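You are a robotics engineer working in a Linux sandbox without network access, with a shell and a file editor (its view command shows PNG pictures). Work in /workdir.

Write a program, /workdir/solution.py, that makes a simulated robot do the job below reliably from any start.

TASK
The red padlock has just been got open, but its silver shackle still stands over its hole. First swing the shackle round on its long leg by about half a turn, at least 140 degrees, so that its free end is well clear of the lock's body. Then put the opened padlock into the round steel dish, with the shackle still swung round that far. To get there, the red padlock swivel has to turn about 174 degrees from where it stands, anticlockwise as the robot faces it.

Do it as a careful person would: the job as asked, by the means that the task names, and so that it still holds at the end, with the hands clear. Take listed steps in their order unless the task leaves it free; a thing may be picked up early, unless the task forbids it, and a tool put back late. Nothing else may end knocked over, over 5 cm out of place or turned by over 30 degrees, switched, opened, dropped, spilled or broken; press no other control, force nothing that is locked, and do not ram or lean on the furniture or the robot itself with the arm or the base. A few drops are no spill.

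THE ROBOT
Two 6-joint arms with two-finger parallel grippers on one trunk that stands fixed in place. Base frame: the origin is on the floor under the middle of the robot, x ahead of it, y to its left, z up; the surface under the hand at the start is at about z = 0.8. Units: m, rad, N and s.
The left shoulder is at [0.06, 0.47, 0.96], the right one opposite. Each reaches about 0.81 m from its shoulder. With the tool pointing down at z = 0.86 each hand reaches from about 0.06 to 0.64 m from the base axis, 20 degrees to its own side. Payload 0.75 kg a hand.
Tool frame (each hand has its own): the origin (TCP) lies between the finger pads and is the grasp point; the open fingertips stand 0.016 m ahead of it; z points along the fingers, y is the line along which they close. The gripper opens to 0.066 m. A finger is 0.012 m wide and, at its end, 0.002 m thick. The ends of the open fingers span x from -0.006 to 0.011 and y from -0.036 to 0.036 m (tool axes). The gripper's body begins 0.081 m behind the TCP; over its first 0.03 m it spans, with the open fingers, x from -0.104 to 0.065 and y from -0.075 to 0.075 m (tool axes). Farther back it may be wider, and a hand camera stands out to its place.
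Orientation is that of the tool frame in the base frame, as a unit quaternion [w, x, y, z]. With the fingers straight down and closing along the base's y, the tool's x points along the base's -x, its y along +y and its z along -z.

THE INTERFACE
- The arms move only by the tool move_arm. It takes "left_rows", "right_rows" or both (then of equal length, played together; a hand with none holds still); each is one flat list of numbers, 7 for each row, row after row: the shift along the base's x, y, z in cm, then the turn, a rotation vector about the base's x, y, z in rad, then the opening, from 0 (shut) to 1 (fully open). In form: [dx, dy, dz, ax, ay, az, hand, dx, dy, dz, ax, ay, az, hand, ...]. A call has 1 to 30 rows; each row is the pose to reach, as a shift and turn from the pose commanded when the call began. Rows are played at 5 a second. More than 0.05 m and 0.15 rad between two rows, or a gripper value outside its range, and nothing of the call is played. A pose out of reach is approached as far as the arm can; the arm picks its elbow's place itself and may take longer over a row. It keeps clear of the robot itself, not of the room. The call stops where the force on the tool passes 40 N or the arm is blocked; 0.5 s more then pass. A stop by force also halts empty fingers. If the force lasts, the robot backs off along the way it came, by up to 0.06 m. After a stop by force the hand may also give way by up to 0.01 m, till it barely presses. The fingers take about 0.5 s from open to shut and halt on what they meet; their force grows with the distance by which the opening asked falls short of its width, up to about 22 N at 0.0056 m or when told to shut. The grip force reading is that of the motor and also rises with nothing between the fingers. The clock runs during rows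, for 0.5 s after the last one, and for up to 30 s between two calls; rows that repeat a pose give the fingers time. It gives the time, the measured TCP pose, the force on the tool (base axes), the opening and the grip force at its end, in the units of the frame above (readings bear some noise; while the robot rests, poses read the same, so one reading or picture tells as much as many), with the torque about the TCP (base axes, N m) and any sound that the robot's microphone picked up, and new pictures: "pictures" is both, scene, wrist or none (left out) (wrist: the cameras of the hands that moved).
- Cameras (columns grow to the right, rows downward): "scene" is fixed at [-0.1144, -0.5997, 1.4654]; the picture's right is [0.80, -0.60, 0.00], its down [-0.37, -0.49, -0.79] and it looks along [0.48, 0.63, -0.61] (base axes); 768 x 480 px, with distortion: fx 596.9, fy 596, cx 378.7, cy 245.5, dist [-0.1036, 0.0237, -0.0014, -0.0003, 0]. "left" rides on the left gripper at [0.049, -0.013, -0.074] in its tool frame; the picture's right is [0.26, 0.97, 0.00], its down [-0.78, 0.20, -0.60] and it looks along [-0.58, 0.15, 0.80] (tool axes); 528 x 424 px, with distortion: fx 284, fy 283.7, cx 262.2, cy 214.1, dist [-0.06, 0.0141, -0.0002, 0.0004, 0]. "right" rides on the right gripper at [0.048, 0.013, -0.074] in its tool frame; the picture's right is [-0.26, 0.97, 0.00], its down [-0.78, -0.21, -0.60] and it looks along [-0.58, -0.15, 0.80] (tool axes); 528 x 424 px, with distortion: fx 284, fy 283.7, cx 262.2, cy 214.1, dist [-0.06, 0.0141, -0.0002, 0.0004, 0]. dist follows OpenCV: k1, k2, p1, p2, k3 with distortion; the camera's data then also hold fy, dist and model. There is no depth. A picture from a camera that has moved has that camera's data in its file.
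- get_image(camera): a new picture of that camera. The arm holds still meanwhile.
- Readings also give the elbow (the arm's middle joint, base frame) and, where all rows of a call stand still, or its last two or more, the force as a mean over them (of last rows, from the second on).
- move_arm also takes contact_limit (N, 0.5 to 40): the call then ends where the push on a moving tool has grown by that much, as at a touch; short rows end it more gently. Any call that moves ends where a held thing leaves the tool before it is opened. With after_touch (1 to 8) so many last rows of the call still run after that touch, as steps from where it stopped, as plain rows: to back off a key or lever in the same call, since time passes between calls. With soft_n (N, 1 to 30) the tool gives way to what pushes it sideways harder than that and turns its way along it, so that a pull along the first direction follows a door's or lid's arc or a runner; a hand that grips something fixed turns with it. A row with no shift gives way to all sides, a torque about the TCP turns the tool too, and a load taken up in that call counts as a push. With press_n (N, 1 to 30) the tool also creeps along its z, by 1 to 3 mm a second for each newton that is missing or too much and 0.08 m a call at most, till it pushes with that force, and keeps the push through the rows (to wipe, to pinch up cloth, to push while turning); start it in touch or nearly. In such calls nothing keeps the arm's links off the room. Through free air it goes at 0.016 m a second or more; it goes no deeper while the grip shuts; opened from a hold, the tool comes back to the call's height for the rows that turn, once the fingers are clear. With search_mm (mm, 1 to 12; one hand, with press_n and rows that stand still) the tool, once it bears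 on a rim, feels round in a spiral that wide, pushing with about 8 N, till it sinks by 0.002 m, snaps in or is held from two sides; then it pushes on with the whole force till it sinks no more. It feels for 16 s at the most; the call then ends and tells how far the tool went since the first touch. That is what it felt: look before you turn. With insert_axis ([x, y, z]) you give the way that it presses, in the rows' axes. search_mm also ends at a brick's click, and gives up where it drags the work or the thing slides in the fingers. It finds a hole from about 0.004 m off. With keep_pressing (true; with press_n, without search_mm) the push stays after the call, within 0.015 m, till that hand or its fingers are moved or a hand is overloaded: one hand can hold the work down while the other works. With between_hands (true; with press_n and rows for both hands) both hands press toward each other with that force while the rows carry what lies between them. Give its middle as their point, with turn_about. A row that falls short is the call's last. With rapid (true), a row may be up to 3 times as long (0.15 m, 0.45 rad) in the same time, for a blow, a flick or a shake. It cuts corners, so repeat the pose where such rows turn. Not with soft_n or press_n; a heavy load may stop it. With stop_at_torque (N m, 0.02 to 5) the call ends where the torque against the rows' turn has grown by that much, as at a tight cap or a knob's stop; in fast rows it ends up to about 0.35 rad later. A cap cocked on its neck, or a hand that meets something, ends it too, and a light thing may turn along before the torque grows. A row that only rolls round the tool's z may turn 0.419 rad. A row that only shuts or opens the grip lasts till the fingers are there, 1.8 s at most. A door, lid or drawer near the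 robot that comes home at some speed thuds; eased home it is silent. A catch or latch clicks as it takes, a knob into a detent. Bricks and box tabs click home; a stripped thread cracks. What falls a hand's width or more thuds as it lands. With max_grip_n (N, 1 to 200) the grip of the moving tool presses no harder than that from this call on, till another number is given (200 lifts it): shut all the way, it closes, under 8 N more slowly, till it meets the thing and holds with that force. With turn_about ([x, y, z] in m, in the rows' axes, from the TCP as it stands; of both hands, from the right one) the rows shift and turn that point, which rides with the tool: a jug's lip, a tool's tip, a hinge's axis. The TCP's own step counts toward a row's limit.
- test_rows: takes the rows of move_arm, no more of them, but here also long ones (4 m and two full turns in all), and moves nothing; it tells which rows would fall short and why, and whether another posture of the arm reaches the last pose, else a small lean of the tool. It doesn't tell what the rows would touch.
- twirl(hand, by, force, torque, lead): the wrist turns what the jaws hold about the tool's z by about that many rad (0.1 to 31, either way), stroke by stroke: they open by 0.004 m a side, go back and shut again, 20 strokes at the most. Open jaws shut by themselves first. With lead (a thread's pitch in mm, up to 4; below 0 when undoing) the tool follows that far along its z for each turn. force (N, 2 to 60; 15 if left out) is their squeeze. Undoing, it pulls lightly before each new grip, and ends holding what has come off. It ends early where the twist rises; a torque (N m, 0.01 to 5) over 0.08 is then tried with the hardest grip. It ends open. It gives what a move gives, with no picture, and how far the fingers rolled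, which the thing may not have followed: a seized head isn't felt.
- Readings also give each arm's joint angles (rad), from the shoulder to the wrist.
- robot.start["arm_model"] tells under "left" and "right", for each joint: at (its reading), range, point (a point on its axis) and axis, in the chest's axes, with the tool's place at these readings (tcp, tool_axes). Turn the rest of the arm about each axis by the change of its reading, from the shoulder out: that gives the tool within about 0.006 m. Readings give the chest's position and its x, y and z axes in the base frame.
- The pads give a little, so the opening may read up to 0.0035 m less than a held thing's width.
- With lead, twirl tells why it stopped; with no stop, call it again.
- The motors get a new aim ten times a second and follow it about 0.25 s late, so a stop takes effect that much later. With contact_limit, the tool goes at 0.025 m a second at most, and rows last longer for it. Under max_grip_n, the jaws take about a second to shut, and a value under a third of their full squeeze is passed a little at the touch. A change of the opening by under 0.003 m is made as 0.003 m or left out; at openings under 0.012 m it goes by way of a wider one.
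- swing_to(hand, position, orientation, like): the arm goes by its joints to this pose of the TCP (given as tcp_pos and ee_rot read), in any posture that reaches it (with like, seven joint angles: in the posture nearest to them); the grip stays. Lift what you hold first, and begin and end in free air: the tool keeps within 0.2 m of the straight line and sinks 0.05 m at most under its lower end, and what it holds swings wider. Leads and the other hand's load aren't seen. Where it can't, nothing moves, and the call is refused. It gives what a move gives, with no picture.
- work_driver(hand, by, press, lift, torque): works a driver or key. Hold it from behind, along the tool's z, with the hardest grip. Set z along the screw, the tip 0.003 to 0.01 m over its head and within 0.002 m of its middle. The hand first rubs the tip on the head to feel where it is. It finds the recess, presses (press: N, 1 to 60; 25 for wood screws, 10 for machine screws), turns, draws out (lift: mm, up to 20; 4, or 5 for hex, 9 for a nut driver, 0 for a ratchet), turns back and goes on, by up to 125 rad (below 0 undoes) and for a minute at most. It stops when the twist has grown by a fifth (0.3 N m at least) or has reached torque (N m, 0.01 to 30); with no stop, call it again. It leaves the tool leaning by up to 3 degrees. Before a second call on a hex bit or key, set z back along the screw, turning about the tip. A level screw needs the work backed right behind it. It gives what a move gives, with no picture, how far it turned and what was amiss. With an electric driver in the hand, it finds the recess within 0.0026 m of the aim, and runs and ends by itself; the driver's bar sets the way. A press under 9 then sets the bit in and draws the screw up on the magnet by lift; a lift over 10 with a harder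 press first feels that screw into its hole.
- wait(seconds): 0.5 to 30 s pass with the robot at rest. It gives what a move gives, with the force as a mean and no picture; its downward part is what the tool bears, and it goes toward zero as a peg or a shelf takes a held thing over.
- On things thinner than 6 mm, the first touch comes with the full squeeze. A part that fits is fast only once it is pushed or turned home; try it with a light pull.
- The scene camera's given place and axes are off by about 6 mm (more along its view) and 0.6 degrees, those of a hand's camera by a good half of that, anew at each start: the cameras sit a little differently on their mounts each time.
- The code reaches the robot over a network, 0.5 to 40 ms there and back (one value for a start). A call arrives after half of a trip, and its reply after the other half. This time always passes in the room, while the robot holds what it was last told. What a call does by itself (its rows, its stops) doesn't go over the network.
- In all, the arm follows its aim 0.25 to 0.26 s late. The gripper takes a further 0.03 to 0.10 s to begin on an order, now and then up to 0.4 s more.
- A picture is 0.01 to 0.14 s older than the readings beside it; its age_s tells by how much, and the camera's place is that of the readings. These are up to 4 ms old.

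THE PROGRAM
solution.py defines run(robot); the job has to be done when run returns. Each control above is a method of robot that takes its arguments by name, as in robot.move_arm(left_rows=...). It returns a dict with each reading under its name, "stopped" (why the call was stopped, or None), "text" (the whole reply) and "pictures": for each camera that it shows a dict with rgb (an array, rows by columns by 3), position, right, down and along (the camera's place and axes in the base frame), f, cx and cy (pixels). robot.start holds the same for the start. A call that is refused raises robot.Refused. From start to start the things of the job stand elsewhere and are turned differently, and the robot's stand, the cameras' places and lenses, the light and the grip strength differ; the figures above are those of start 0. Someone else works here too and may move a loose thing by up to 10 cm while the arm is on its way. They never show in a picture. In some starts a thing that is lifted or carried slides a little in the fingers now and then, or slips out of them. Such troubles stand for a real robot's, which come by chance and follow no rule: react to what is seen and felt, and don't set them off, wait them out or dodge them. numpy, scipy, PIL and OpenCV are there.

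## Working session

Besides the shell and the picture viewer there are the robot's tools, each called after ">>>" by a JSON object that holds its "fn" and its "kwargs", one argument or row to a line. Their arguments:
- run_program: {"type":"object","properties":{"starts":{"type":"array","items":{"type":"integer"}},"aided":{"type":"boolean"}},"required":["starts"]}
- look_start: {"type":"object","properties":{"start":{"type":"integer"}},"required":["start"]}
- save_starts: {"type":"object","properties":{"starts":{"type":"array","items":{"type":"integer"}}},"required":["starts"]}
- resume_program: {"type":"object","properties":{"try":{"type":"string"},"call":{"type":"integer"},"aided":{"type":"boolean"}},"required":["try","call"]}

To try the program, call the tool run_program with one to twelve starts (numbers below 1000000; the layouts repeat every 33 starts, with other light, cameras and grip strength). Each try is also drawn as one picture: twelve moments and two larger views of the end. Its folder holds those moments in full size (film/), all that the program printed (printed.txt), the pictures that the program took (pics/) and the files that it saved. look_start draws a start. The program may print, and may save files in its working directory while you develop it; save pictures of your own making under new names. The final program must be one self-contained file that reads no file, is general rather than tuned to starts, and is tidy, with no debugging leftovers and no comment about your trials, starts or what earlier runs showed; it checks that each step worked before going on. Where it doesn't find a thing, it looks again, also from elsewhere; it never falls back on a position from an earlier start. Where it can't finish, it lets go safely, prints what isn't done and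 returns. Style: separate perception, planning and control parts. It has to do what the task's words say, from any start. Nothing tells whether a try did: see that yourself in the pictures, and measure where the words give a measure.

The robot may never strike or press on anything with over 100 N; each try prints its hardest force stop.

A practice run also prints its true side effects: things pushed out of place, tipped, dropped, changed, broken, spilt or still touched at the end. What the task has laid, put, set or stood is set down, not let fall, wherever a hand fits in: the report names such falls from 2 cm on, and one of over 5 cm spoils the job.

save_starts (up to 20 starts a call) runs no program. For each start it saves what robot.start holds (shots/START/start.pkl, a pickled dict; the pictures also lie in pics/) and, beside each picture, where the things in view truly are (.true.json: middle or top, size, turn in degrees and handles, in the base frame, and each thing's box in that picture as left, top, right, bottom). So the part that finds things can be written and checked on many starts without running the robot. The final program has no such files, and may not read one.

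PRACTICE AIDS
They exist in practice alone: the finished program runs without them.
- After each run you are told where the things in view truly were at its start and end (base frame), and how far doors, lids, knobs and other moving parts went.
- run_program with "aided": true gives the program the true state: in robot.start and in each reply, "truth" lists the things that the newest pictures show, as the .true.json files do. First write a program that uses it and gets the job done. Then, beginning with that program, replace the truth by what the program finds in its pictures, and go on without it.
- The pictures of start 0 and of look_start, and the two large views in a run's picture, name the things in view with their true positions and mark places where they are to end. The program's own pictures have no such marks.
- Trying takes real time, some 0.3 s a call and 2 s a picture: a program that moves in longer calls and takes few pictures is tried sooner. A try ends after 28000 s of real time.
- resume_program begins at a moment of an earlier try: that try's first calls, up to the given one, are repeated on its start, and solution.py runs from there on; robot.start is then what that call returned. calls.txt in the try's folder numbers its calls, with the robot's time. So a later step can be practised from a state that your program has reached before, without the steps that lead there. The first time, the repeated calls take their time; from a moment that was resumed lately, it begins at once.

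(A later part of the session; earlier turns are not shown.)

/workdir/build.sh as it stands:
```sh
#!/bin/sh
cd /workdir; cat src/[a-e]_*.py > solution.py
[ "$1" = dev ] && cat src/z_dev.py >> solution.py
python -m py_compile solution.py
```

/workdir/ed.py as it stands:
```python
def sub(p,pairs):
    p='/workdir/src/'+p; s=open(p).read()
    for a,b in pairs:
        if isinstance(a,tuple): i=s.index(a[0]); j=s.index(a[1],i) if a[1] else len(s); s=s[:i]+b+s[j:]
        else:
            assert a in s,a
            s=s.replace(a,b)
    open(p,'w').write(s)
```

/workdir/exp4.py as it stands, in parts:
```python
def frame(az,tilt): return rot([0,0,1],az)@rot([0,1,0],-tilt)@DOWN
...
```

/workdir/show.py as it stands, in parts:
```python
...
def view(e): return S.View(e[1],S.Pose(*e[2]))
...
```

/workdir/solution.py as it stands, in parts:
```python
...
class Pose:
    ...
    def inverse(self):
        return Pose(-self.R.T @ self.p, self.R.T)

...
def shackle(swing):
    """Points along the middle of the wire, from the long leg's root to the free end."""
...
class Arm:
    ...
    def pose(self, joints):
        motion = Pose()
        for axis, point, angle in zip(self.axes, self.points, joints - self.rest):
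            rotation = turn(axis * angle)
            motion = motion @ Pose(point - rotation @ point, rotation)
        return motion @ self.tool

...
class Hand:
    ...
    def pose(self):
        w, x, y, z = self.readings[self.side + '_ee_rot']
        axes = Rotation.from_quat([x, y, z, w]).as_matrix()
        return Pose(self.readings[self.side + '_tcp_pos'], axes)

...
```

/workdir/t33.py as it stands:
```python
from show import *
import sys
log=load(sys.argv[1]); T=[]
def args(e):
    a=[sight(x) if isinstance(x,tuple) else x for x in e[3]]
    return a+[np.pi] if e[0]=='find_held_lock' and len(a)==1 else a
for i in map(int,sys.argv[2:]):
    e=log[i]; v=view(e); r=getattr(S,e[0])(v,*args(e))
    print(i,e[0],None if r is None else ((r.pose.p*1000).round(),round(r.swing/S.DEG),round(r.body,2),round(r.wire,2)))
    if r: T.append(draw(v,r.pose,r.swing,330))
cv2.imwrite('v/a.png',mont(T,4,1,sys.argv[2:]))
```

>>> {"fn": "run_program", "kwargs": {
  "starts": [103,104,105,106,107,108,109,110]
}}

```text
start 103: the program ran to its end; ended at 126 s after 89 calls; force stops 0; side effects: none; picture: runs/031_start103/film.png
truly, at the start (base frame, m): red padlock middle [0.439, 0.0, 0.808], turned -91.0 degrees; steel parts dish middle [0.319, -0.198, 0.821], turned 113.0 degrees; red padlock shackle middle [0.404, 0.001, 0.807], slid to 0.008 (shut 0.0, open 0.008); red padlock key middle [0.457, 0.0, 0.808], turned -91.0 degrees; blue padlock shackle middle [0.632, 0.029, 0.809], slid to 0.0001 (shut 0.0, open 0.009); blue padlock middle [0.662, 0.042, 0.809], turned -65.0 degrees; twenty-two millimetre spanner middle [0.538, -0.239, 0.804], turned -88.0 degrees; blue padlock key middle [0.681, 0.05, 0.809], turned -65.0 degrees; vice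 jaw middle [0.62, 0.42, 0.87], slid to -0.0 (shut 0.0, open 0.08)
truly, at the end (base frame, m): red padlock middle [0.31, -0.203, 0.822], turned 174.0 degrees; steel parts dish middle [0.319, -0.198, 0.821], turned 114.0 degrees; red padlock key middle [0.309, -0.221, 0.822], turned 174.0 degrees; red padlock shackle middle [0.339, -0.17, 0.821], slid to 0.008 (shut 0.0, open 0.008); twenty-two millimetre spanner middle [0.538, -0.239, 0.804], turned -88.0 degrees; vice jaw middle [0.62, 0.42, 0.87], slid to -0.0 (shut 0.0, open 0.08); twenty-four millimetre spanner middle [0.546, -0.515, 0.805], turned 91.0 degrees
truly, parts that move: red padlock shackle slides from 0 (shut) to 8 (open) mm: 8 at the start, 8 to 8 on the way, 8 at the end; blue padlock shackle slides from 0 (shut) to 9 (open) mm: 0.1 at the start, 0.1 to 0.1 on the way, 0.1 at the end; vice jaw slides from 0 (shut) to 80 (open) mm: -0 at the start, -0 to -0 on the way, -0 at the end; small padlock shackle slides from 0 (shut) to 8 (open) mm: 0.1 at the start, 0.1 to 0.1 on the way, 0.1 at the end
Done: the opened padlock lies in the dish.

start 104: the program ran to its end; ended at 134 s after 92 calls; force stops 0; side effects: none; picture: runs/031_start104/film.png
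truly, at the start (base frame, m): red padlock middle [0.389, 0.1, 0.808], turned -91.0 degrees; steel parts dish middle [0.366, -0.222, 0.821], turned -95.0 degrees; red padlock shackle middle [0.354, 0.101, 0.807], slid to 0.008 (shut 0.0, open 0.008); red padlock key middle [0.407, 0.1, 0.808], turned -91.0 degrees; twenty-two millimetre spanner middle [0.488, -0.139, 0.804], turned -88.0 degrees; blue padlock shackle middle [0.582, 0.129, 0.809], slid to 0.0001 (shut 0.0, open 0.009); blue padlock middle [0.612, 0.142, 0.809], turned -65.0 degrees; blue padlock key middle [0.631, 0.15, 0.809], turned -65.0 degrees; small padlock shackle middle [0.646, -0.232, 0.844], slid to 0.0001 (shut 0.0, open 0.008); small padlock middle [0.646, -0.232, 0.816], turned 145.0 degrees; twenty-four millimetre spanner middle [0.496, -0.415, 0.805], turned 91.0 degrees; seventeen millimetre spanner middle [0.721, -0.143, 0.803], turned -109.0 degrees
truly, at the end (base frame, m): red padlock middle [0.355, -0.227, 0.822], turned 179.0 degrees; steel parts dish middle [0.366, -0.222, 0.821], turned -95.0 degrees; red padlock key middle [0.355, -0.245, 0.822], turned 179.0 degrees; red padlock shackle middle [0.381, -0.192, 0.823], slid to 0.008 (shut 0.0, open 0.008); twenty-four millimetre spanner middle [0.496, -0.415, 0.805], turned 91.0 degrees; twenty-two millimetre spanner middle [0.488, -0.139, 0.804], turned -88.0 degrees; large lock nut middle [0.52, -0.605, 0.813], turned -90.0 degrees; small padlock shackle middle [0.646, -0.232, 0.844], slid to 0.0001 (shut 0.0, open 0.008); big padlock shackle middle [0.662, -0.484, 0.852], slid to 0.0001 (shut 0.0, open 0.011); small padlock middle [0.646, -0.232, 0.816], turned 145.0 degrees
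truly, parts that move: red padlock shackle slides from 0 (shut) to 8 (open) mm: 8 at the start, 8 to 8 on the way, 8 at the end; blue padlock shackle slides from 0 (shut) to 9 (open) mm: 0.1 at the start, 0.1 to 0.1 on the way, 0.1 at the end; small padlock shackle slides from 0 (shut) to 8 (open) mm: 0.1 at the start, 0.1 to 0.1 on the way, 0.1 at the end; big padlock shackle slides from 0 (shut) to 11 (open) mm: 0.1 at the start, 0.1 to 0.1 on the way, 0.1 at the end
Done: the opened padlock lies in the dish.

start 105: the program ran to its end; ended at 111 s after 80 calls; force stops 0; side effects: none; picture: runs/031_start105/film.png
truly, at the start (base frame, m): red padlock middle [0.389, 0.1, 0.808], turned -91.0 degrees; steel parts dish middle [0.345, -0.092, 0.821], turned -12.0 degrees; red padlock shackle middle [0.354, 0.101, 0.807], slid to 0.008 (shut 0.0, open 0.008); red padlock key middle [0.407, 0.1, 0.808], turned -91.0 degrees; blue padlock shackle middle [0.582, 0.129, 0.809], slid to 0.0001 (shut 0.0, open 0.009); blue padlock middle [0.612, 0.142, 0.809], turned -65.0 degrees; twenty-two millimetre spanner middle [0.488, -0.139, 0.804], turned -88.0 degrees; blue padlock key middle [0.631, 0.15, 0.809], turned -65.0 degrees; vice jaw middle [0.57, 0.52, 0.87], slid to -0.0 (shut 0.0, open 0.08)
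truly, at the end (base frame, m): red padlock middle [0.358, -0.095, 0.822], turned -44.0 degrees; steel parts dish middle [0.345, -0.092, 0.821], turned -12.0 degrees; twenty-four millimetre spanner middle [0.496, -0.415, 0.805], turned 91.0 degrees; red padlock shackle middle [0.315, -0.103, 0.823], slid to 0.008 (shut 0.0, open 0.008); vice jaw middle [0.57, 0.52, 0.87], slid to -0.0 (shut 0.0, open 0.08); red padlock key middle [0.371, -0.082, 0.822], turned -44.0 degrees; twenty-two millimetre spanner middle [0.488, -0.139, 0.804], turned -88.0 degrees; large lock nut middle [0.52, -0.605, 0.813], turned -90.0 degrees; vice screw bar middle [0.57, 0.595, 0.846], turned to -0.0 degrees (shut 0.0, open 200.0); small padlock shackle middle [0.646, -0.232, 0.844], slid to 0.0001 (shut 0.0, open 0.008); big padlock shackle middle [0.662, -0.484, 0.852], slid to 0.0001 (shut 0.0, open 0.011); small padlock middle [0.646, -0.232, 0.816], turned 145.0 degrees
truly, parts that move: red padlock shackle slides from 0 (shut) to 8 (open) mm: 8 at the start, 8 to 8 on the way, 8 at the end; blue padlock shackle slides from 0 (shut) to 9 (open) mm: 0.1 at the start, 0.1 to 0.1 on the way, 0.1 at the end; vice jaw slides from 0 (shut) to 80 (open) mm: -0 at the start, -0 to -0 on the way, -0 at the end; small padlock shackle slides from 0 (shut) to 8 (open) mm: 0.1 at the start, 0.1 to 0.1 on the way, 0.1 at the end; big padlock shackle slides from 0 (shut) to 11 (open) mm: 0.1 at the start, 0.1 to 0.1 on the way, 0.1 at the end; vice screw bar turns from 0 (shut) to 200 (open) degrees: -0 at the start, -0 to -0 on the way, -0 at the end
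Done: the opened padlock lies in the dish.

start 106: the program ran to its end; ended at 105 s after 61 calls; force stops 0; side effects: none; picture: runs/031_start106/film.png
truly, at the start (base frame, m): red padlock middle [0.439, 0.0, 0.808], turned -91.0 degrees; steel parts dish middle [0.363, -0.195, 0.821], turned 53.0 degrees; twenty-two millimetre spanner middle [0.538, -0.239, 0.804], turned -88.0 degrees; red padlock shackle middle [0.404, 0.001, 0.807], slid to 0.008 (shut 0.0, open 0.008); red padlock key middle [0.457, 0.0, 0.808], turned -91.0 degrees; small padlock shackle middle [0.696, -0.332, 0.844], slid to 0.0001 (shut 0.0, open 0.008); small padlock middle [0.696, -0.332, 0.816], turned 145.0 degrees; twenty-four millimetre spanner middle [0.546, -0.515, 0.805], turned 91.0 degrees; blue padlock shackle middle [0.632, 0.029, 0.809], slid to 0.0001 (shut 0.0, open 0.009)
truly, at the end (base frame, m): red padlock middle [0.364, -0.183, 0.822], turned 87.0 degrees; steel parts dish middle [0.363, -0.195, 0.821], turned 53.0 degrees; red padlock shackle middle [0.399, -0.21, 0.821], slid to 0.008 (shut 0.0, open 0.008); red padlock key middle [0.346, -0.182, 0.822], turned 87.0 degrees; twenty-two millimetre spanner middle [0.538, -0.239, 0.804], turned -88.0 degrees; twenty-four millimetre spanner middle [0.546, -0.515, 0.805], turned 91.0 degrees
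truly, parts that move: red padlock shackle slides from 0 (shut) to 8 (open) mm: 8 at the start, 8 to 8 on the way, 8 at the end; small padlock shackle slides from 0 (shut) to 8 (open) mm: 0.1 at the start, 0.1 to 0.1 on the way, 0.1 at the end; blue padlock shackle slides from 0 (shut) to 9 (open) mm: 0.1 at the start, 0.1 to 0.1 on the way, 0.1 at the end; vice jaw slides from 0 (shut) to 80 (open) mm: -0 at the start, -0 to -0 on the way, -0 at the end
Done: the opened padlock lies in the dish.

start 107: the program ran to its end; ended at 121 s after 79 calls; force stops 0; side effects: none; picture: runs/031_start107/film.png
truly, at the start (base frame, m): red padlock middle [0.489, 0.05, 0.808], turned -90.0 degrees; steel parts dish middle [0.359, -0.268, 0.821], turned -160.0 degrees; red padlock shackle middle [0.454, 0.051, 0.807], slid to 0.008 (shut 0.0, open 0.008); red padlock key middle [0.507, 0.05, 0.808], turned -90.0 degrees; blue padlock shackle middle [0.682, 0.079, 0.809], slid to 0.0001 (shut 0.0, open 0.009); twenty-two millimetre spanner middle [0.588, -0.189, 0.804], turned -88.0 degrees; blue padlock middle [0.712, 0.092, 0.809], turned -65.0 degrees; blue padlock key middle [0.731, 0.1, 0.809], turned -65.0 degrees
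truly, at the end (base frame, m): red padlock middle [0.361, -0.257, 0.822], turned 66.0 degrees; steel parts dish middle [0.359, -0.268, 0.821], turned -160.0 degrees; red padlock shackle middle [0.384, -0.295, 0.822], slid to 0.008 (shut 0.0, open 0.008); red padlock key middle [0.345, -0.25, 0.822], turned 66.0 degrees; twenty-four millimetre spanner middle [0.596, -0.465, 0.805], turned 91.0 degrees; twenty-two millimetre spanner middle [0.588, -0.189, 0.804], turned -88.0 degrees; vice jaw middle [0.67, 0.47, 0.87], slid to -0.0 (shut 0.0, open 0.08)
truly, parts that move: red padlock shackle slides from 0 (shut) to 8 (open) mm: 8 at the start, 8 to 8 on the way, 8 at the end; blue padlock shackle slides from 0 (shut) to 9 (open) mm: 0.1 at the start, 0.1 to 0.1 on the way, 0.1 at the end; small padlock shackle slides from 0 (shut) to 8 (open) mm: 0.1 at the start, 0.1 to 0.1 on the way, 0.1 at the end; vice jaw slides from 0 (shut) to 80 (open) mm: -0 at the start, -0 to -0 on the way, -0 at the end
Done: the opened padlock lies in the dish.

start 108: the program ran to its end; ended at 184 s after 127 calls; force stops 0; side effects: none; picture: runs/031_start108/film.png
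truly, at the start (base frame, m): red padlock middle [0.389, 0.05, 0.808], turned -90.0 degrees; steel parts dish middle [0.27, -0.263, 0.821], turned 57.0 degrees; red padlock shackle middle [0.354, 0.051, 0.807], slid to 0.008 (shut 0.0, open 0.008); red padlock key middle [0.407, 0.05, 0.808], turned -90.0 degrees; twenty-two millimetre spanner middle [0.488, -0.189, 0.804], turned -88.0 degrees; small padlock shackle middle [0.646, -0.282, 0.844], slid to 0.0001 (shut 0.0, open 0.008); twenty-four millimetre spanner middle [0.496, -0.465, 0.805], turned 91.0 degrees; small padlock middle [0.646, -0.282, 0.816], turned 145.0 degrees; blue padlock shackle middle [0.582, 0.079, 0.809], slid to 0.0001 (shut 0.0, open 0.009); blue padlock middle [0.612, 0.092, 0.809], turned -65.0 degrees; blue padlock key middle [0.631, 0.1, 0.809], turned -65.0 degrees; seventeen millimetre spanner middle [0.721, -0.193, 0.803], turned -109.0 degrees; big padlock shackle middle [0.663, -0.534, 0.852], slid to 0.0001 (shut 0.0, open 0.011); big padlock middle [0.663, -0.535, 0.819], turned -82.0 degrees; nineteen millimetre spanner middle [0.804, -0.238, 0.804], turned -140.0 degrees
truly, at the end (base frame, m): red padlock middle [0.27, -0.249, 0.822], turned 87.0 degrees; steel parts dish middle [0.27, -0.263, 0.821], turned 57.0 degrees; red padlock shackle middle [0.304, -0.276, 0.821], slid to 0.008 (shut 0.0, open 0.008); red padlock key middle [0.251, -0.248, 0.822], turned 87.0 degrees; twenty-four millimetre spanner middle [0.496, -0.465, 0.805], turned 91.0 degrees; vice jaw middle [0.57, 0.47, 0.87], slid to -0.0 (shut 0.0, open 0.08); twenty-two millimetre spanner middle [0.488, -0.189, 0.804], turned -88.0 degrees; vice screw bar middle [0.57, 0.545, 0.846], turned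 to -0.0 degrees (shut 0.0, open 200.0); small padlock shackle middle [0.646, -0.282, 0.844], slid to 0.0001 (shut 0.0, open 0.008); small padlock middle [0.646, -0.282, 0.816], turned 145.0 degrees; large lock nut middle [0.52, -0.655, 0.813], turned -90.0 degrees
truly, parts that move: red padlock shackle slides from 0 (shut) to 8 (open) mm: 8 at the start, 8 to 8 on the way, 8 at the end; small padlock shackle slides from 0 (shut) to 8 (open) mm: 0.1 at the start, 0.1 to 0.1 on the way, 0.1 at the end; blue padlock shackle slides from 0 (shut) to 9 (open) mm: 0.1 at the start, 0.1 to 0.1 on the way, 0.1 at the end; big padlock shackle slides from 0 (shut) to 11 (open) mm: 0.1 at the start, 0.1 to 0.1 on the way, 0.1 at the end; vice jaw slides from 0 (shut) to 80 (open) mm: -0 at the start, -0 to -0 on the way, -0 at the end; vice screw bar turns from 0 (shut) to 200 (open) degrees: -0 at the start, -0 to -0 on the way, -0 at the end
Looking again, as the lock slipped out of the fingers.
Looking again, as the lock slipped out of the fingers.
Done: the opened padlock lies in the dish.

start 109: the program ran to its end; ended at 119 s after 77 calls; force stops 0; side effects: none; picture: runs/031_start109/film.png
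truly, at the start (base frame, m): red padlock middle [0.439, 0.0, 0.808], turned -90.0 degrees; steel parts dish middle [0.336, -0.357, 0.821], turned -60.0 degrees; red padlock shackle middle [0.404, 0.001, 0.807], slid to 0.008 (shut 0.0, open 0.008); twenty-two millimetre spanner middle [0.538, -0.239, 0.804], turned -88.0 degrees; red padlock key middle [0.457, 0.0, 0.808], turned -90.0 degrees; twenty-four millimetre spanner middle [0.546, -0.515, 0.805], turned 91.0 degrees; small padlock shackle middle [0.696, -0.332, 0.844], slid to 0.0001 (shut 0.0, open 0.008); small padlock middle [0.696, -0.332, 0.816], turned 145.0 degrees; blue padlock shackle middle [0.632, 0.029, 0.809], slid to 0.0001 (shut 0.0, open 0.009); big padlock shackle middle [0.713, -0.584, 0.852], slid to 0.0001 (shut 0.0, open 0.011)
truly, at the end (base frame, m): red padlock middle [0.336, -0.34, 0.822], turned 68.0 degrees; steel parts dish middle [0.336, -0.357, 0.821], turned -60.0 degrees; red padlock key middle [0.319, -0.333, 0.822], turned 68.0 degrees; red padlock shackle middle [0.359, -0.377, 0.823], slid to 0.008 (shut 0.0, open 0.008); twenty-two millimetre spanner middle [0.538, -0.239, 0.804], turned -88.0 degrees; vice jaw middle [0.62, 0.42, 0.87], slid to -0.0 (shut 0.0, open 0.08); twenty-four millimetre spanner middle [0.546, -0.515, 0.805], turned 91.0 degrees
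truly, parts that move: red padlock shackle slides from 0 (shut) to 8 (open) mm: 8 at the start, 8 to 8 on the way, 8 at the end; small padlock shackle slides from 0 (shut) to 8 (open) mm: 0.1 at the start, 0.1 to 0.1 on the way, 0.1 at the end; blue padlock shackle slides from 0 (shut) to 9 (open) mm: 0.1 at the start, 0.1 to 0.1 on the way, 0.1 at the end; big padlock shackle slides from 0 (shut) to 11 (open) mm: 0.1 at the start, 0.1 to 0.1 on the way, 0.1 at the end; vice jaw slides from 0 (shut) to 80 (open) mm: -0 at the start, -0 to -0 on the way, -0 at the end
Done: the opened padlock lies in the dish.

start 110: the program ran to its end; ended at 144 s after 86 calls; force stops 0; side effects: none; picture: runs/031_start110/film.png
truly, at the start (base frame, m): red padlock middle [0.489, 0.0, 0.808], turned -91.0 degrees; steel parts dish middle [0.352, -0.219, 0.821], turned 98.0 degrees; red padlock shackle middle [0.454, 0.001, 0.807], slid to 0.008 (shut 0.0, open 0.008); red padlock key middle [0.507, 0.0, 0.808], turned -91.0 degrees; twenty-two millimetre spanner middle [0.588, -0.239, 0.804], turned -88.0 degrees
truly, at the end (base frame, m): red padlock middle [0.347, -0.208, 0.822], turned 91.0 degrees; steel parts dish middle [0.352, -0.219, 0.821], turned 98.0 degrees; red padlock shackle middle [0.383, -0.233, 0.821], slid to 0.008 (shut 0.0, open 0.008); red padlock key middle [0.329, -0.208, 0.822], turned 91.0 degrees; twenty-two millimetre spanner middle [0.588, -0.239, 0.804], turned -88.0 degrees; vice jaw middle [0.67, 0.42, 0.87], slid to -0.0 (shut 0.0, open 0.08); twenty-four millimetre spanner middle [0.596, -0.515, 0.805], turned 91.0 degrees
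truly, parts that move: red padlock shackle slides from 0 (shut) to 8 (open) mm: 8 at the start, 8 to 8 on the way, 8 at the end; blue padlock shackle slides from 0 (shut) to 9 (open) mm: 0.1 at the start, 0.1 to 0.1 on the way, 0.1 at the end; vice jaw slides from 0 (shut) to 80 (open) mm: -0 at the start, -0 to -0 on the way, -0 at the end; small padlock shackle slides from 0 (shut) to 8 (open) mm: 0.1 at the start, 0.1 to 0.1 on the way, 0.1 at the end; vice screw bar turns from 0 (shut) to 200 (open) degrees: -0 at the start, -0 to -0 on the way, -0 at the end
Done: the opened padlock lies in the dish.
```

```bash
cd /workdir && grep -h "find_held_lock\|Looking\|CALL\|grasp cost\|find_lying\|find_swing\|plan_placing\|plan_relay" runs/031_start108/trace.txt | cut -c1-165; for s in 103 104 105 106 107 108 109 110; do grep -h "follow_lying_lock" runs/031_start$s/trace.txt | tail -1 | cut -c1-140; done
```

```text
   [2] find_lying_lock: p[387.3  49.1 807.7] x[-1.   -0.04  0.05] z[0.05 0.03 1.  ] phi 9 b 0.84 w 0.53 (0.4s)
   grasp cost 4.2 left 0.064 p[-0.4  0.  10.2] x[ 0.97  0.   -0.26] z[-0.26  0.   -0.97]
   [7] find_held_lock: p[ 2.2  0.3 10.8] x[ 0.96 -0.   -0.27] z[-0.27 -0.01 -0.96] phi -8 b 0.64 w 0.97 (0.5s)
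   CALL ['travel', '_follow', 'follow', 'play'] stopped in row 5 (left hand): the held thing left the tool; the commanded pose is now the measured one [] [ 0.946  0.
Looking again, as the lock slipped out of the fingers.
   CALL ['run', 'finish', 'let_go', 'regain_posture'] None [] [ 0.435 -0.286  1.861 -0.005  1.587  0.436] [ 0.4303 -0.3139  1.8643  0.0004  1.592   0.4296]
   [11] find_lying_lock: p[393.8  26.1 805.3] x[-0.99  0.14  0.01] z[ 0.01 -0.01  1.  ] phi -2 b 0.79 w 0.67 (0.5s)
   grasp cost 4.0 left 0.064 p[-0.4  0.  10.2] x[ 0.97  0.   -0.26] z[-0.26  0.   -0.97]
   CALL ['go', '_follow', 'follow', 'play'] stopped in row 4 (left hand): the held thing left the tool; the commanded pose is now the measured one [] [ 0.972  0.726 
Looking again, as the lock slipped out of the fingers.
   CALL ['run', 'finish', 'let_go', 'regain_posture'] None [] [ 0.435 -0.291  1.866 -0.003  1.583  0.431] [ 0.4303 -0.3139  1.8643  0.0004  1.592   0.4296]
   [18] find_lying_lock: p[394.8  27.2 807.5] x[-0.99  0.12  0.02] z[0.02 0.01 1.  ] phi -2 b 0.69 w 0.73 (0.5s)
   grasp cost 4.0 left 0.064 p[-0.4  0.  10.2] x[ 0.97  0.   -0.26] z[-0.26  0.   -0.97]
   [23] find_held_lock: p[ 3.7  0.4 10.8] x[ 0.96 -0.   -0.26] z[-0.26  0.01 -0.96] phi -12 b 0.71 w 0.99 (0.5s)
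   [25] find_held_lock: p[ 3.9  0.2 10.4] x[ 0.96 -0.   -0.27] z[-0.27  0.   -0.96] phi -14 b 0.73 w 0.99 (0.6s)
   [28] find_swing: 0.17453292519943295 (0.1s)
   [30] find_held_lock: p[ 3.9  0.2 10.3] x[ 0.96 -0.01 -0.27] z[-0.27 -0.   -0.96] phi 176 b 0.77 w 0.99 (0.6s)
   [33] find_swing: -3.141592653589793 (0.1s)
   [35] plan_placing: cost inf None None None (0.0s)
   [35] plan_relay: cost 0.4 None None p[326.   -0.2 818.5] x[-0.96  0.01 -0.27] z[ 0.27 -0.   -0.96] (0.3s)
   grasp cost 0.1 right 0.064 p[-0.4  0.  10.2] x[ 0.97  0.   -0.26] z[-0.26  0.   -0.97]
   [40] find_held_lock: p[ 0.2 -0.1 11.6] x[ 0.96  0.01 -0.28] z[-0.28  0.01 -0.96] phi 173 b 0.76 w 0.95 (0.6s)
   [42] plan_placing: cost 0.0 None None p[ 279.6 -240.6  832.7] x[ 0.96  0.   -0.28] z[-0.28 -0.01 -0.96] (0.0s)
   [42] find_held_lock: p[ 0.4 -0.3 12.8] x[ 0.96  0.01 -0.27] z[-0.27  0.07 -0.96] phi 175 b 0.71 w 0.96 (0.2s)
   [31] follow_lying_lock: p[ 313.5 -193.3  817.7] x[ 0.    1.   -0.08] z[-0.03  0.08  1.  ] phi -174 b 0.63 w 0.76 (0.1s)
   [33] follow_lying_lock: p[ 351.6 -222.3  820.4] x[-0.01  1.   -0.07] z[0.02 0.07 1.  ] phi -178 b 0.66 w 0.98 (0.1s)
   [28] follow_lying_lock: p[358.2 -94.1 820.9] x[-0.71 -0.7   0.03] z[0.02 0.02 1.  ] phi 176 b 0.81 w 0.98 (0.1s)
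   [21] follow_lying_lock: p[ 366.2 -190.6  815.7] x[ 1.   -0.01  0.07] z[-0.07  0.04  1.  ] phi 162 b 0.71 w 0.89 (0.1s)
   [28] follow_lying_lock: p[ 361.7 -259.5  822.5] x[ 0.92 -0.39  0.02] z[-0.01  0.02  1.  ] phi 170 b 0.76 w 0.97 (0.1s)
   [44] follow_lying_lock: p[ 267.9 -247.5  817.7] x[ 1.   -0.01  0.  ] z[-0.   -0.04  1.  ] phi 166 b 0.69 w 0.92 (0.1s)
   [28] follow_lying_lock: p[ 331.6 -330.4  822. ] x[ 0.92 -0.38  0.02] z[-0.05 -0.06  1.  ] phi 166 b 0.71 w 0.93 (0.1s)
   [29] follow_lying_lock: p[ 345.5 -208.5  823.5] x[ 1.    0.01 -0.  ] z[ 0.   -0.02  1.  ] phi 178 b 0.80 w 0.97 (0.1s)
```

```bash
cd /workdir && ./build.sh && awk 'length>100' solution.py; wc -l solution.py; grep -n "open(\|pickle\|truth\|import\|print(" solution.py; python - <<'E'
import ast,re
src=open('/workdir/solution.py').read(); t=ast.parse(src)
names=set()
for n in ast.walk(t):
    if isinstance(n,(ast.FunctionDef,ast.ClassDef)): names.add(n.name)
for n in t.body:
    if isinstance(n,ast.Assign):
        for x in ast.walk(n.targets[0]):
            if isinstance(x,ast.Name): names.add(x.id)
print('unused:',[n for n in names if len(re.findall(r'\b'+n+r'\b',src))<2 and not n.startswith('__')])
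E
python -m pyflakes solution.py 2>&1 | head; sed -n '/^def freeing_stroke/,/^def plan_placing/p' solution.py; sed -n '/^def hidden_by_body/,/^def appearance/p;/^def fit_lock/,/^def leg_support/p;/^def follow_lying_lock/,/^def find_end_face/p' solution.py
```

```text
1598 solution.py
11:from collections import namedtuple
12:from copy import copy
13:from functools import lru_cache
14:from itertools import product
16:import cv2
17:import numpy as np
18:from scipy.spatial.transform import Rotation
1579:                print(f'Looking again, as {setback}.')
1597:        print(f'Stopping, as {setback}.')
1598:    print(job.report())
unused: []
python3.13: No module named pyflakes
def freeing_stroke(lock, dish):
    """Where shut fingertips start, from the lock's middle, and how they move to free it.

    A lock on its edge is tipped flat, with the shackle upward. Any other is drawn away
    from the dish's wall, on whichever side of that it lies.
    """
    if is_on_edge(lock.pose):
        back = lock.pose.R[:, 2] * [1, 1, 0] * np.copysign(1, np.sin(lock.swing))
        return 0.026 * back + [0, 0, 0.007], -0.046 * back
    out = (lock.pose.p - dish) * [1, 1, 0]
    way = -out if is_in_dish(lock, dish) else out * (CLEAR_OF_DISH / np.linalg.norm(out) - 1)
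    return 0.008 * way / np.linalg.norm(way) + [0, 0, HALF_THICKNESS - 0.004], way


def plan_freeing(arms, lock, dish):
    """The hand, and its pose from the lock's middle, at the start of the freeing stroke."""
    def cost(side, pose):
        return max(bench_cost(arms[side], pose.shifted(lock.pose.p + shift), dish, 0)
                   for shift in (0, way))

    start, way = freeing_stroke(lock, dish)
    return cheapest(Plan(cost(side, pose) + lean / 15, pose, side)
                    for side, heading, lean in product(arms, HEADINGS, (0, 15, 30, 45))
                    for pose in [level(start, heading) @ grasp(lean, point=FINGERTIP)])


def plan_touchdown(arm, held, place, heading, dish, middle=np.zeros(3)):
    """The tool's pose that lays the held lock down with one of its points over a place."""
    shape = np.vstack([lock_shape(held), hand_shape(NARROW_GAP)[:4]])
    for pitch in (0, -20, 20, -40, 40, -60, 60):
        lock = level(place, heading) @ Pose(R=turn([0, pitch * DEG, 0])) @ face_up(held)
        tool = lock @ Pose(-middle) @ held.pose.inverse()
        if -tool.R[2, 2] > np.cos(48 * DEG):
            tool = tool.raised(place[2] - (tool @ shape)[:, 2].min())
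            return Plan(bench_cost(arm, tool, dish, NARROW_GAP) + abs(pitch) / 10, tool)
    return NO_PLAN


def plan_placing(arm, held, dish):
def hidden_by_body(view, pose, points):
    sight = pose.inverse() @ view.pose.p - points
    sight /= np.linalg.norm(sight, axis=1, keepdims=True)
    probes = points[:, None] + np.linspace(0.003, 0.06, 20)[:, None] * sight[:, None]
    x, y, z = np.abs(probes / [HALF_LENGTH, HALF_WIDTH, HALF_THICKNESS]).T
    return ((x < 1) & (y ** BODY_ROUNDNESS + z ** BODY_ROUNDNESS < 1)).any(0)


def hidden_by_wire(view, pose, swing, points):
    sight = pose.inverse() @ view.pose.p - points
    sight /= np.linalg.norm(sight, axis=1, keepdims=True)
    ahead = shackle(swing) - points[:, None]
    along = (ahead * sight[:, None]).sum(-1)
    aside = np.linalg.norm(ahead - along[..., None] * sight[:, None], axis=-1)
    return ((along > 0) & (aside < 1.6 * WIRE_RADIUS)).any(1)


def appearance(rgb):
def fit_lock(view, pose, swing, spread, reach=12, close=False, cover=None):
    """Fit the lock's pose to the body's outline, and to the shackle if a swing is given.

    spread: how far the place, the turn (both in the view's axes) and the swing may be off.
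    cover: the swing of a shackle that may hide some of the outline.
    """
    state = np.zeros(7)

    def pixels_of(state):
        model = points if swing is None else np.vstack([points, shackle(swing + state[6])])
        return view.project(pose.nudged(state) @ model)

    for stage, reach in enumerate(np.round(np.maximum(reach * 0.6 ** np.arange(7), 2))):
        now = pose.nudged(state)
        points, normals = red_outline(view, now, close or stage > 3)
        misses, found, beyond = red_edges(view, view.project(now @ points), normals, reach)
        found &= beyond > 60  # a dark neighbour is a finger, which may hide the true edge
        body = np.mean(found & (np.abs(misses) < 1.2))
        if cover is not None:
            found &= ~hidden_by_wire(view, now, cover + state[6], points)
        noise = np.full(len(misses), 0.7)
        if swing is not None:
            ridges = wire_ridges(view, now, swing + state[6], reach)
            normals, misses = np.vstack([normals, ridges.normals]), np.r_[misses, ridges.misses]
            found = np.r_[found, ridges.clarity ** 2]
            noise = np.r_[noise, 0.15 * ridges.radius + 0.3]
        weights = 0.3 * found / noise ** 2 / (1 + (misses / (noise + reach / 3)) ** 2)
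        state = improve(state, spread, pixels_of, normals, misses, weights)
    pose = pose.nudged(state)
    if swing is None:
        return Sighting(pose, None, body, 0.0)
    swing = wrapped(swing + state[6])
    return Sighting(pose, swing, body, wire_support(view, pose, swing))


def leg_support(view, pose):
def follow_lying_lock(view, last):
    """The lock at or close to where it was last seen, or None."""
    start = level(last.pose.p, last.pose.heading) @ (ON_EDGE if is_on_edge(last.pose) else Pose())
    start = max(ways_round(start), key=lambda pose: np.trace(pose.R.T @ last.pose.R))
    body = fit_lock(view, start, None, LYING_SPREAD, 25, cover=last.swing)
    lock = best_reading(view, ways_round(body.pose), LYING_SPREAD, last, rests_on_body)
    if lock.body > 0.45 and lock.wire > 0:
        return lock
    return find_lying_lock(view) or (lock if lock.body > 0.35 and lock.wire > 0.3 else None)


def find_held_lock(view, last, leeway):
    """The lock between the fingers, for a view in the tool frame, or None.

    leeway: how far the swing may differ from the last one.
    """
    starts = [last.pose.nudged(np.array([0, -last.pose.p[1], 0, 0, pitch * DEG, 0]))
              for pitch in (0, -15, 15, -35, 35)]
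    fits = [fit_lock(view, start, None, HELD_SPREAD, 16, close, last.swing)
            for start in starts for close in (True, False)]
    poses = [pose for fit in sorted(fits, key=lambda fit: -fit.body)[:6]
             for pose in ways_round(fit.pose)]
    lock = best_reading(view, poses, HELD_SPREAD, last,
                        lambda _, swing: abs(wrapped(swing - last.swing)) <= leeway)
    return lock if lock.body > 0.25 else None


def find_end_face(view, pose):
```

```bash
cd /workdir && python - <<'E'
from ed import sub
sub('b_perception.py',[('''def hidden_by_body(view, pose, points):
    sight = pose.inverse() @ view.pose.p - points
    sight /= np.linalg.norm(sight, axis=1, keepdims=True)
    probes = points[:, None] + np.linspace(0.003, 0.06, 20)[:, None] * sight[:, None]
''','''def sight_lines(view, pose, points):
    """Directions to the camera from points that are given in a pose's frame."""
    sight = pose.inverse() @ view.pose.p - points
    return sight / np.linalg.norm(sight, axis=1, keepdims=True)


def hidden_by_body(view, pose, points):
    sight = sight_lines(view, pose, points)[:, None]
    probes = points[:, None] + np.linspace(0.003, 0.06, 20)[:, None] * sight
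'''),('''    sight = pose.inverse() @ view.pose.p - points
    sight /= np.linalg.norm(sight, axis=1, keepdims=True)
    ahead = shackle(swing) - points[:, None]
    along = (ahead * sight[:, None]).sum(-1)
    aside = np.linalg.norm(ahead - along[..., None] * sight[:, None], axis=-1)
''','''    sight = sight_lines(view, pose, points)[:, None]
    ahead = shackle(swing) - points[:, None]
    along = (ahead * sight).sum(-1)
    aside = np.linalg.norm(ahead - along[..., None] * sight, axis=-1)
''')])
E
./build.sh && OMP_NUM_THREADS=1 python t33.py 030_start103 39 46 47 && cp solution.py good_032.py && md5sum solution.py && tail -5 solution.py
```

```text
39 find_held_lock (array([-1.,  0., 11.]), 90, np.float64(0.39), np.float64(0.49))
46 follow_lying_lock (array([ 334., -172.,  817.]), 100, np.float64(0.5), np.float64(0.67))
47 follow_lying_lock (array([ 330., -167.,  814.]), 101, np.float64(0.36), np.float64(0.4))
94bd5257a5bbd511c2eee4a0daa016fd  solution.py
    try:
        job.finish()
    except Setback as setback:
        print(f'Stopping, as {setback}.')
    print(job.report())
```

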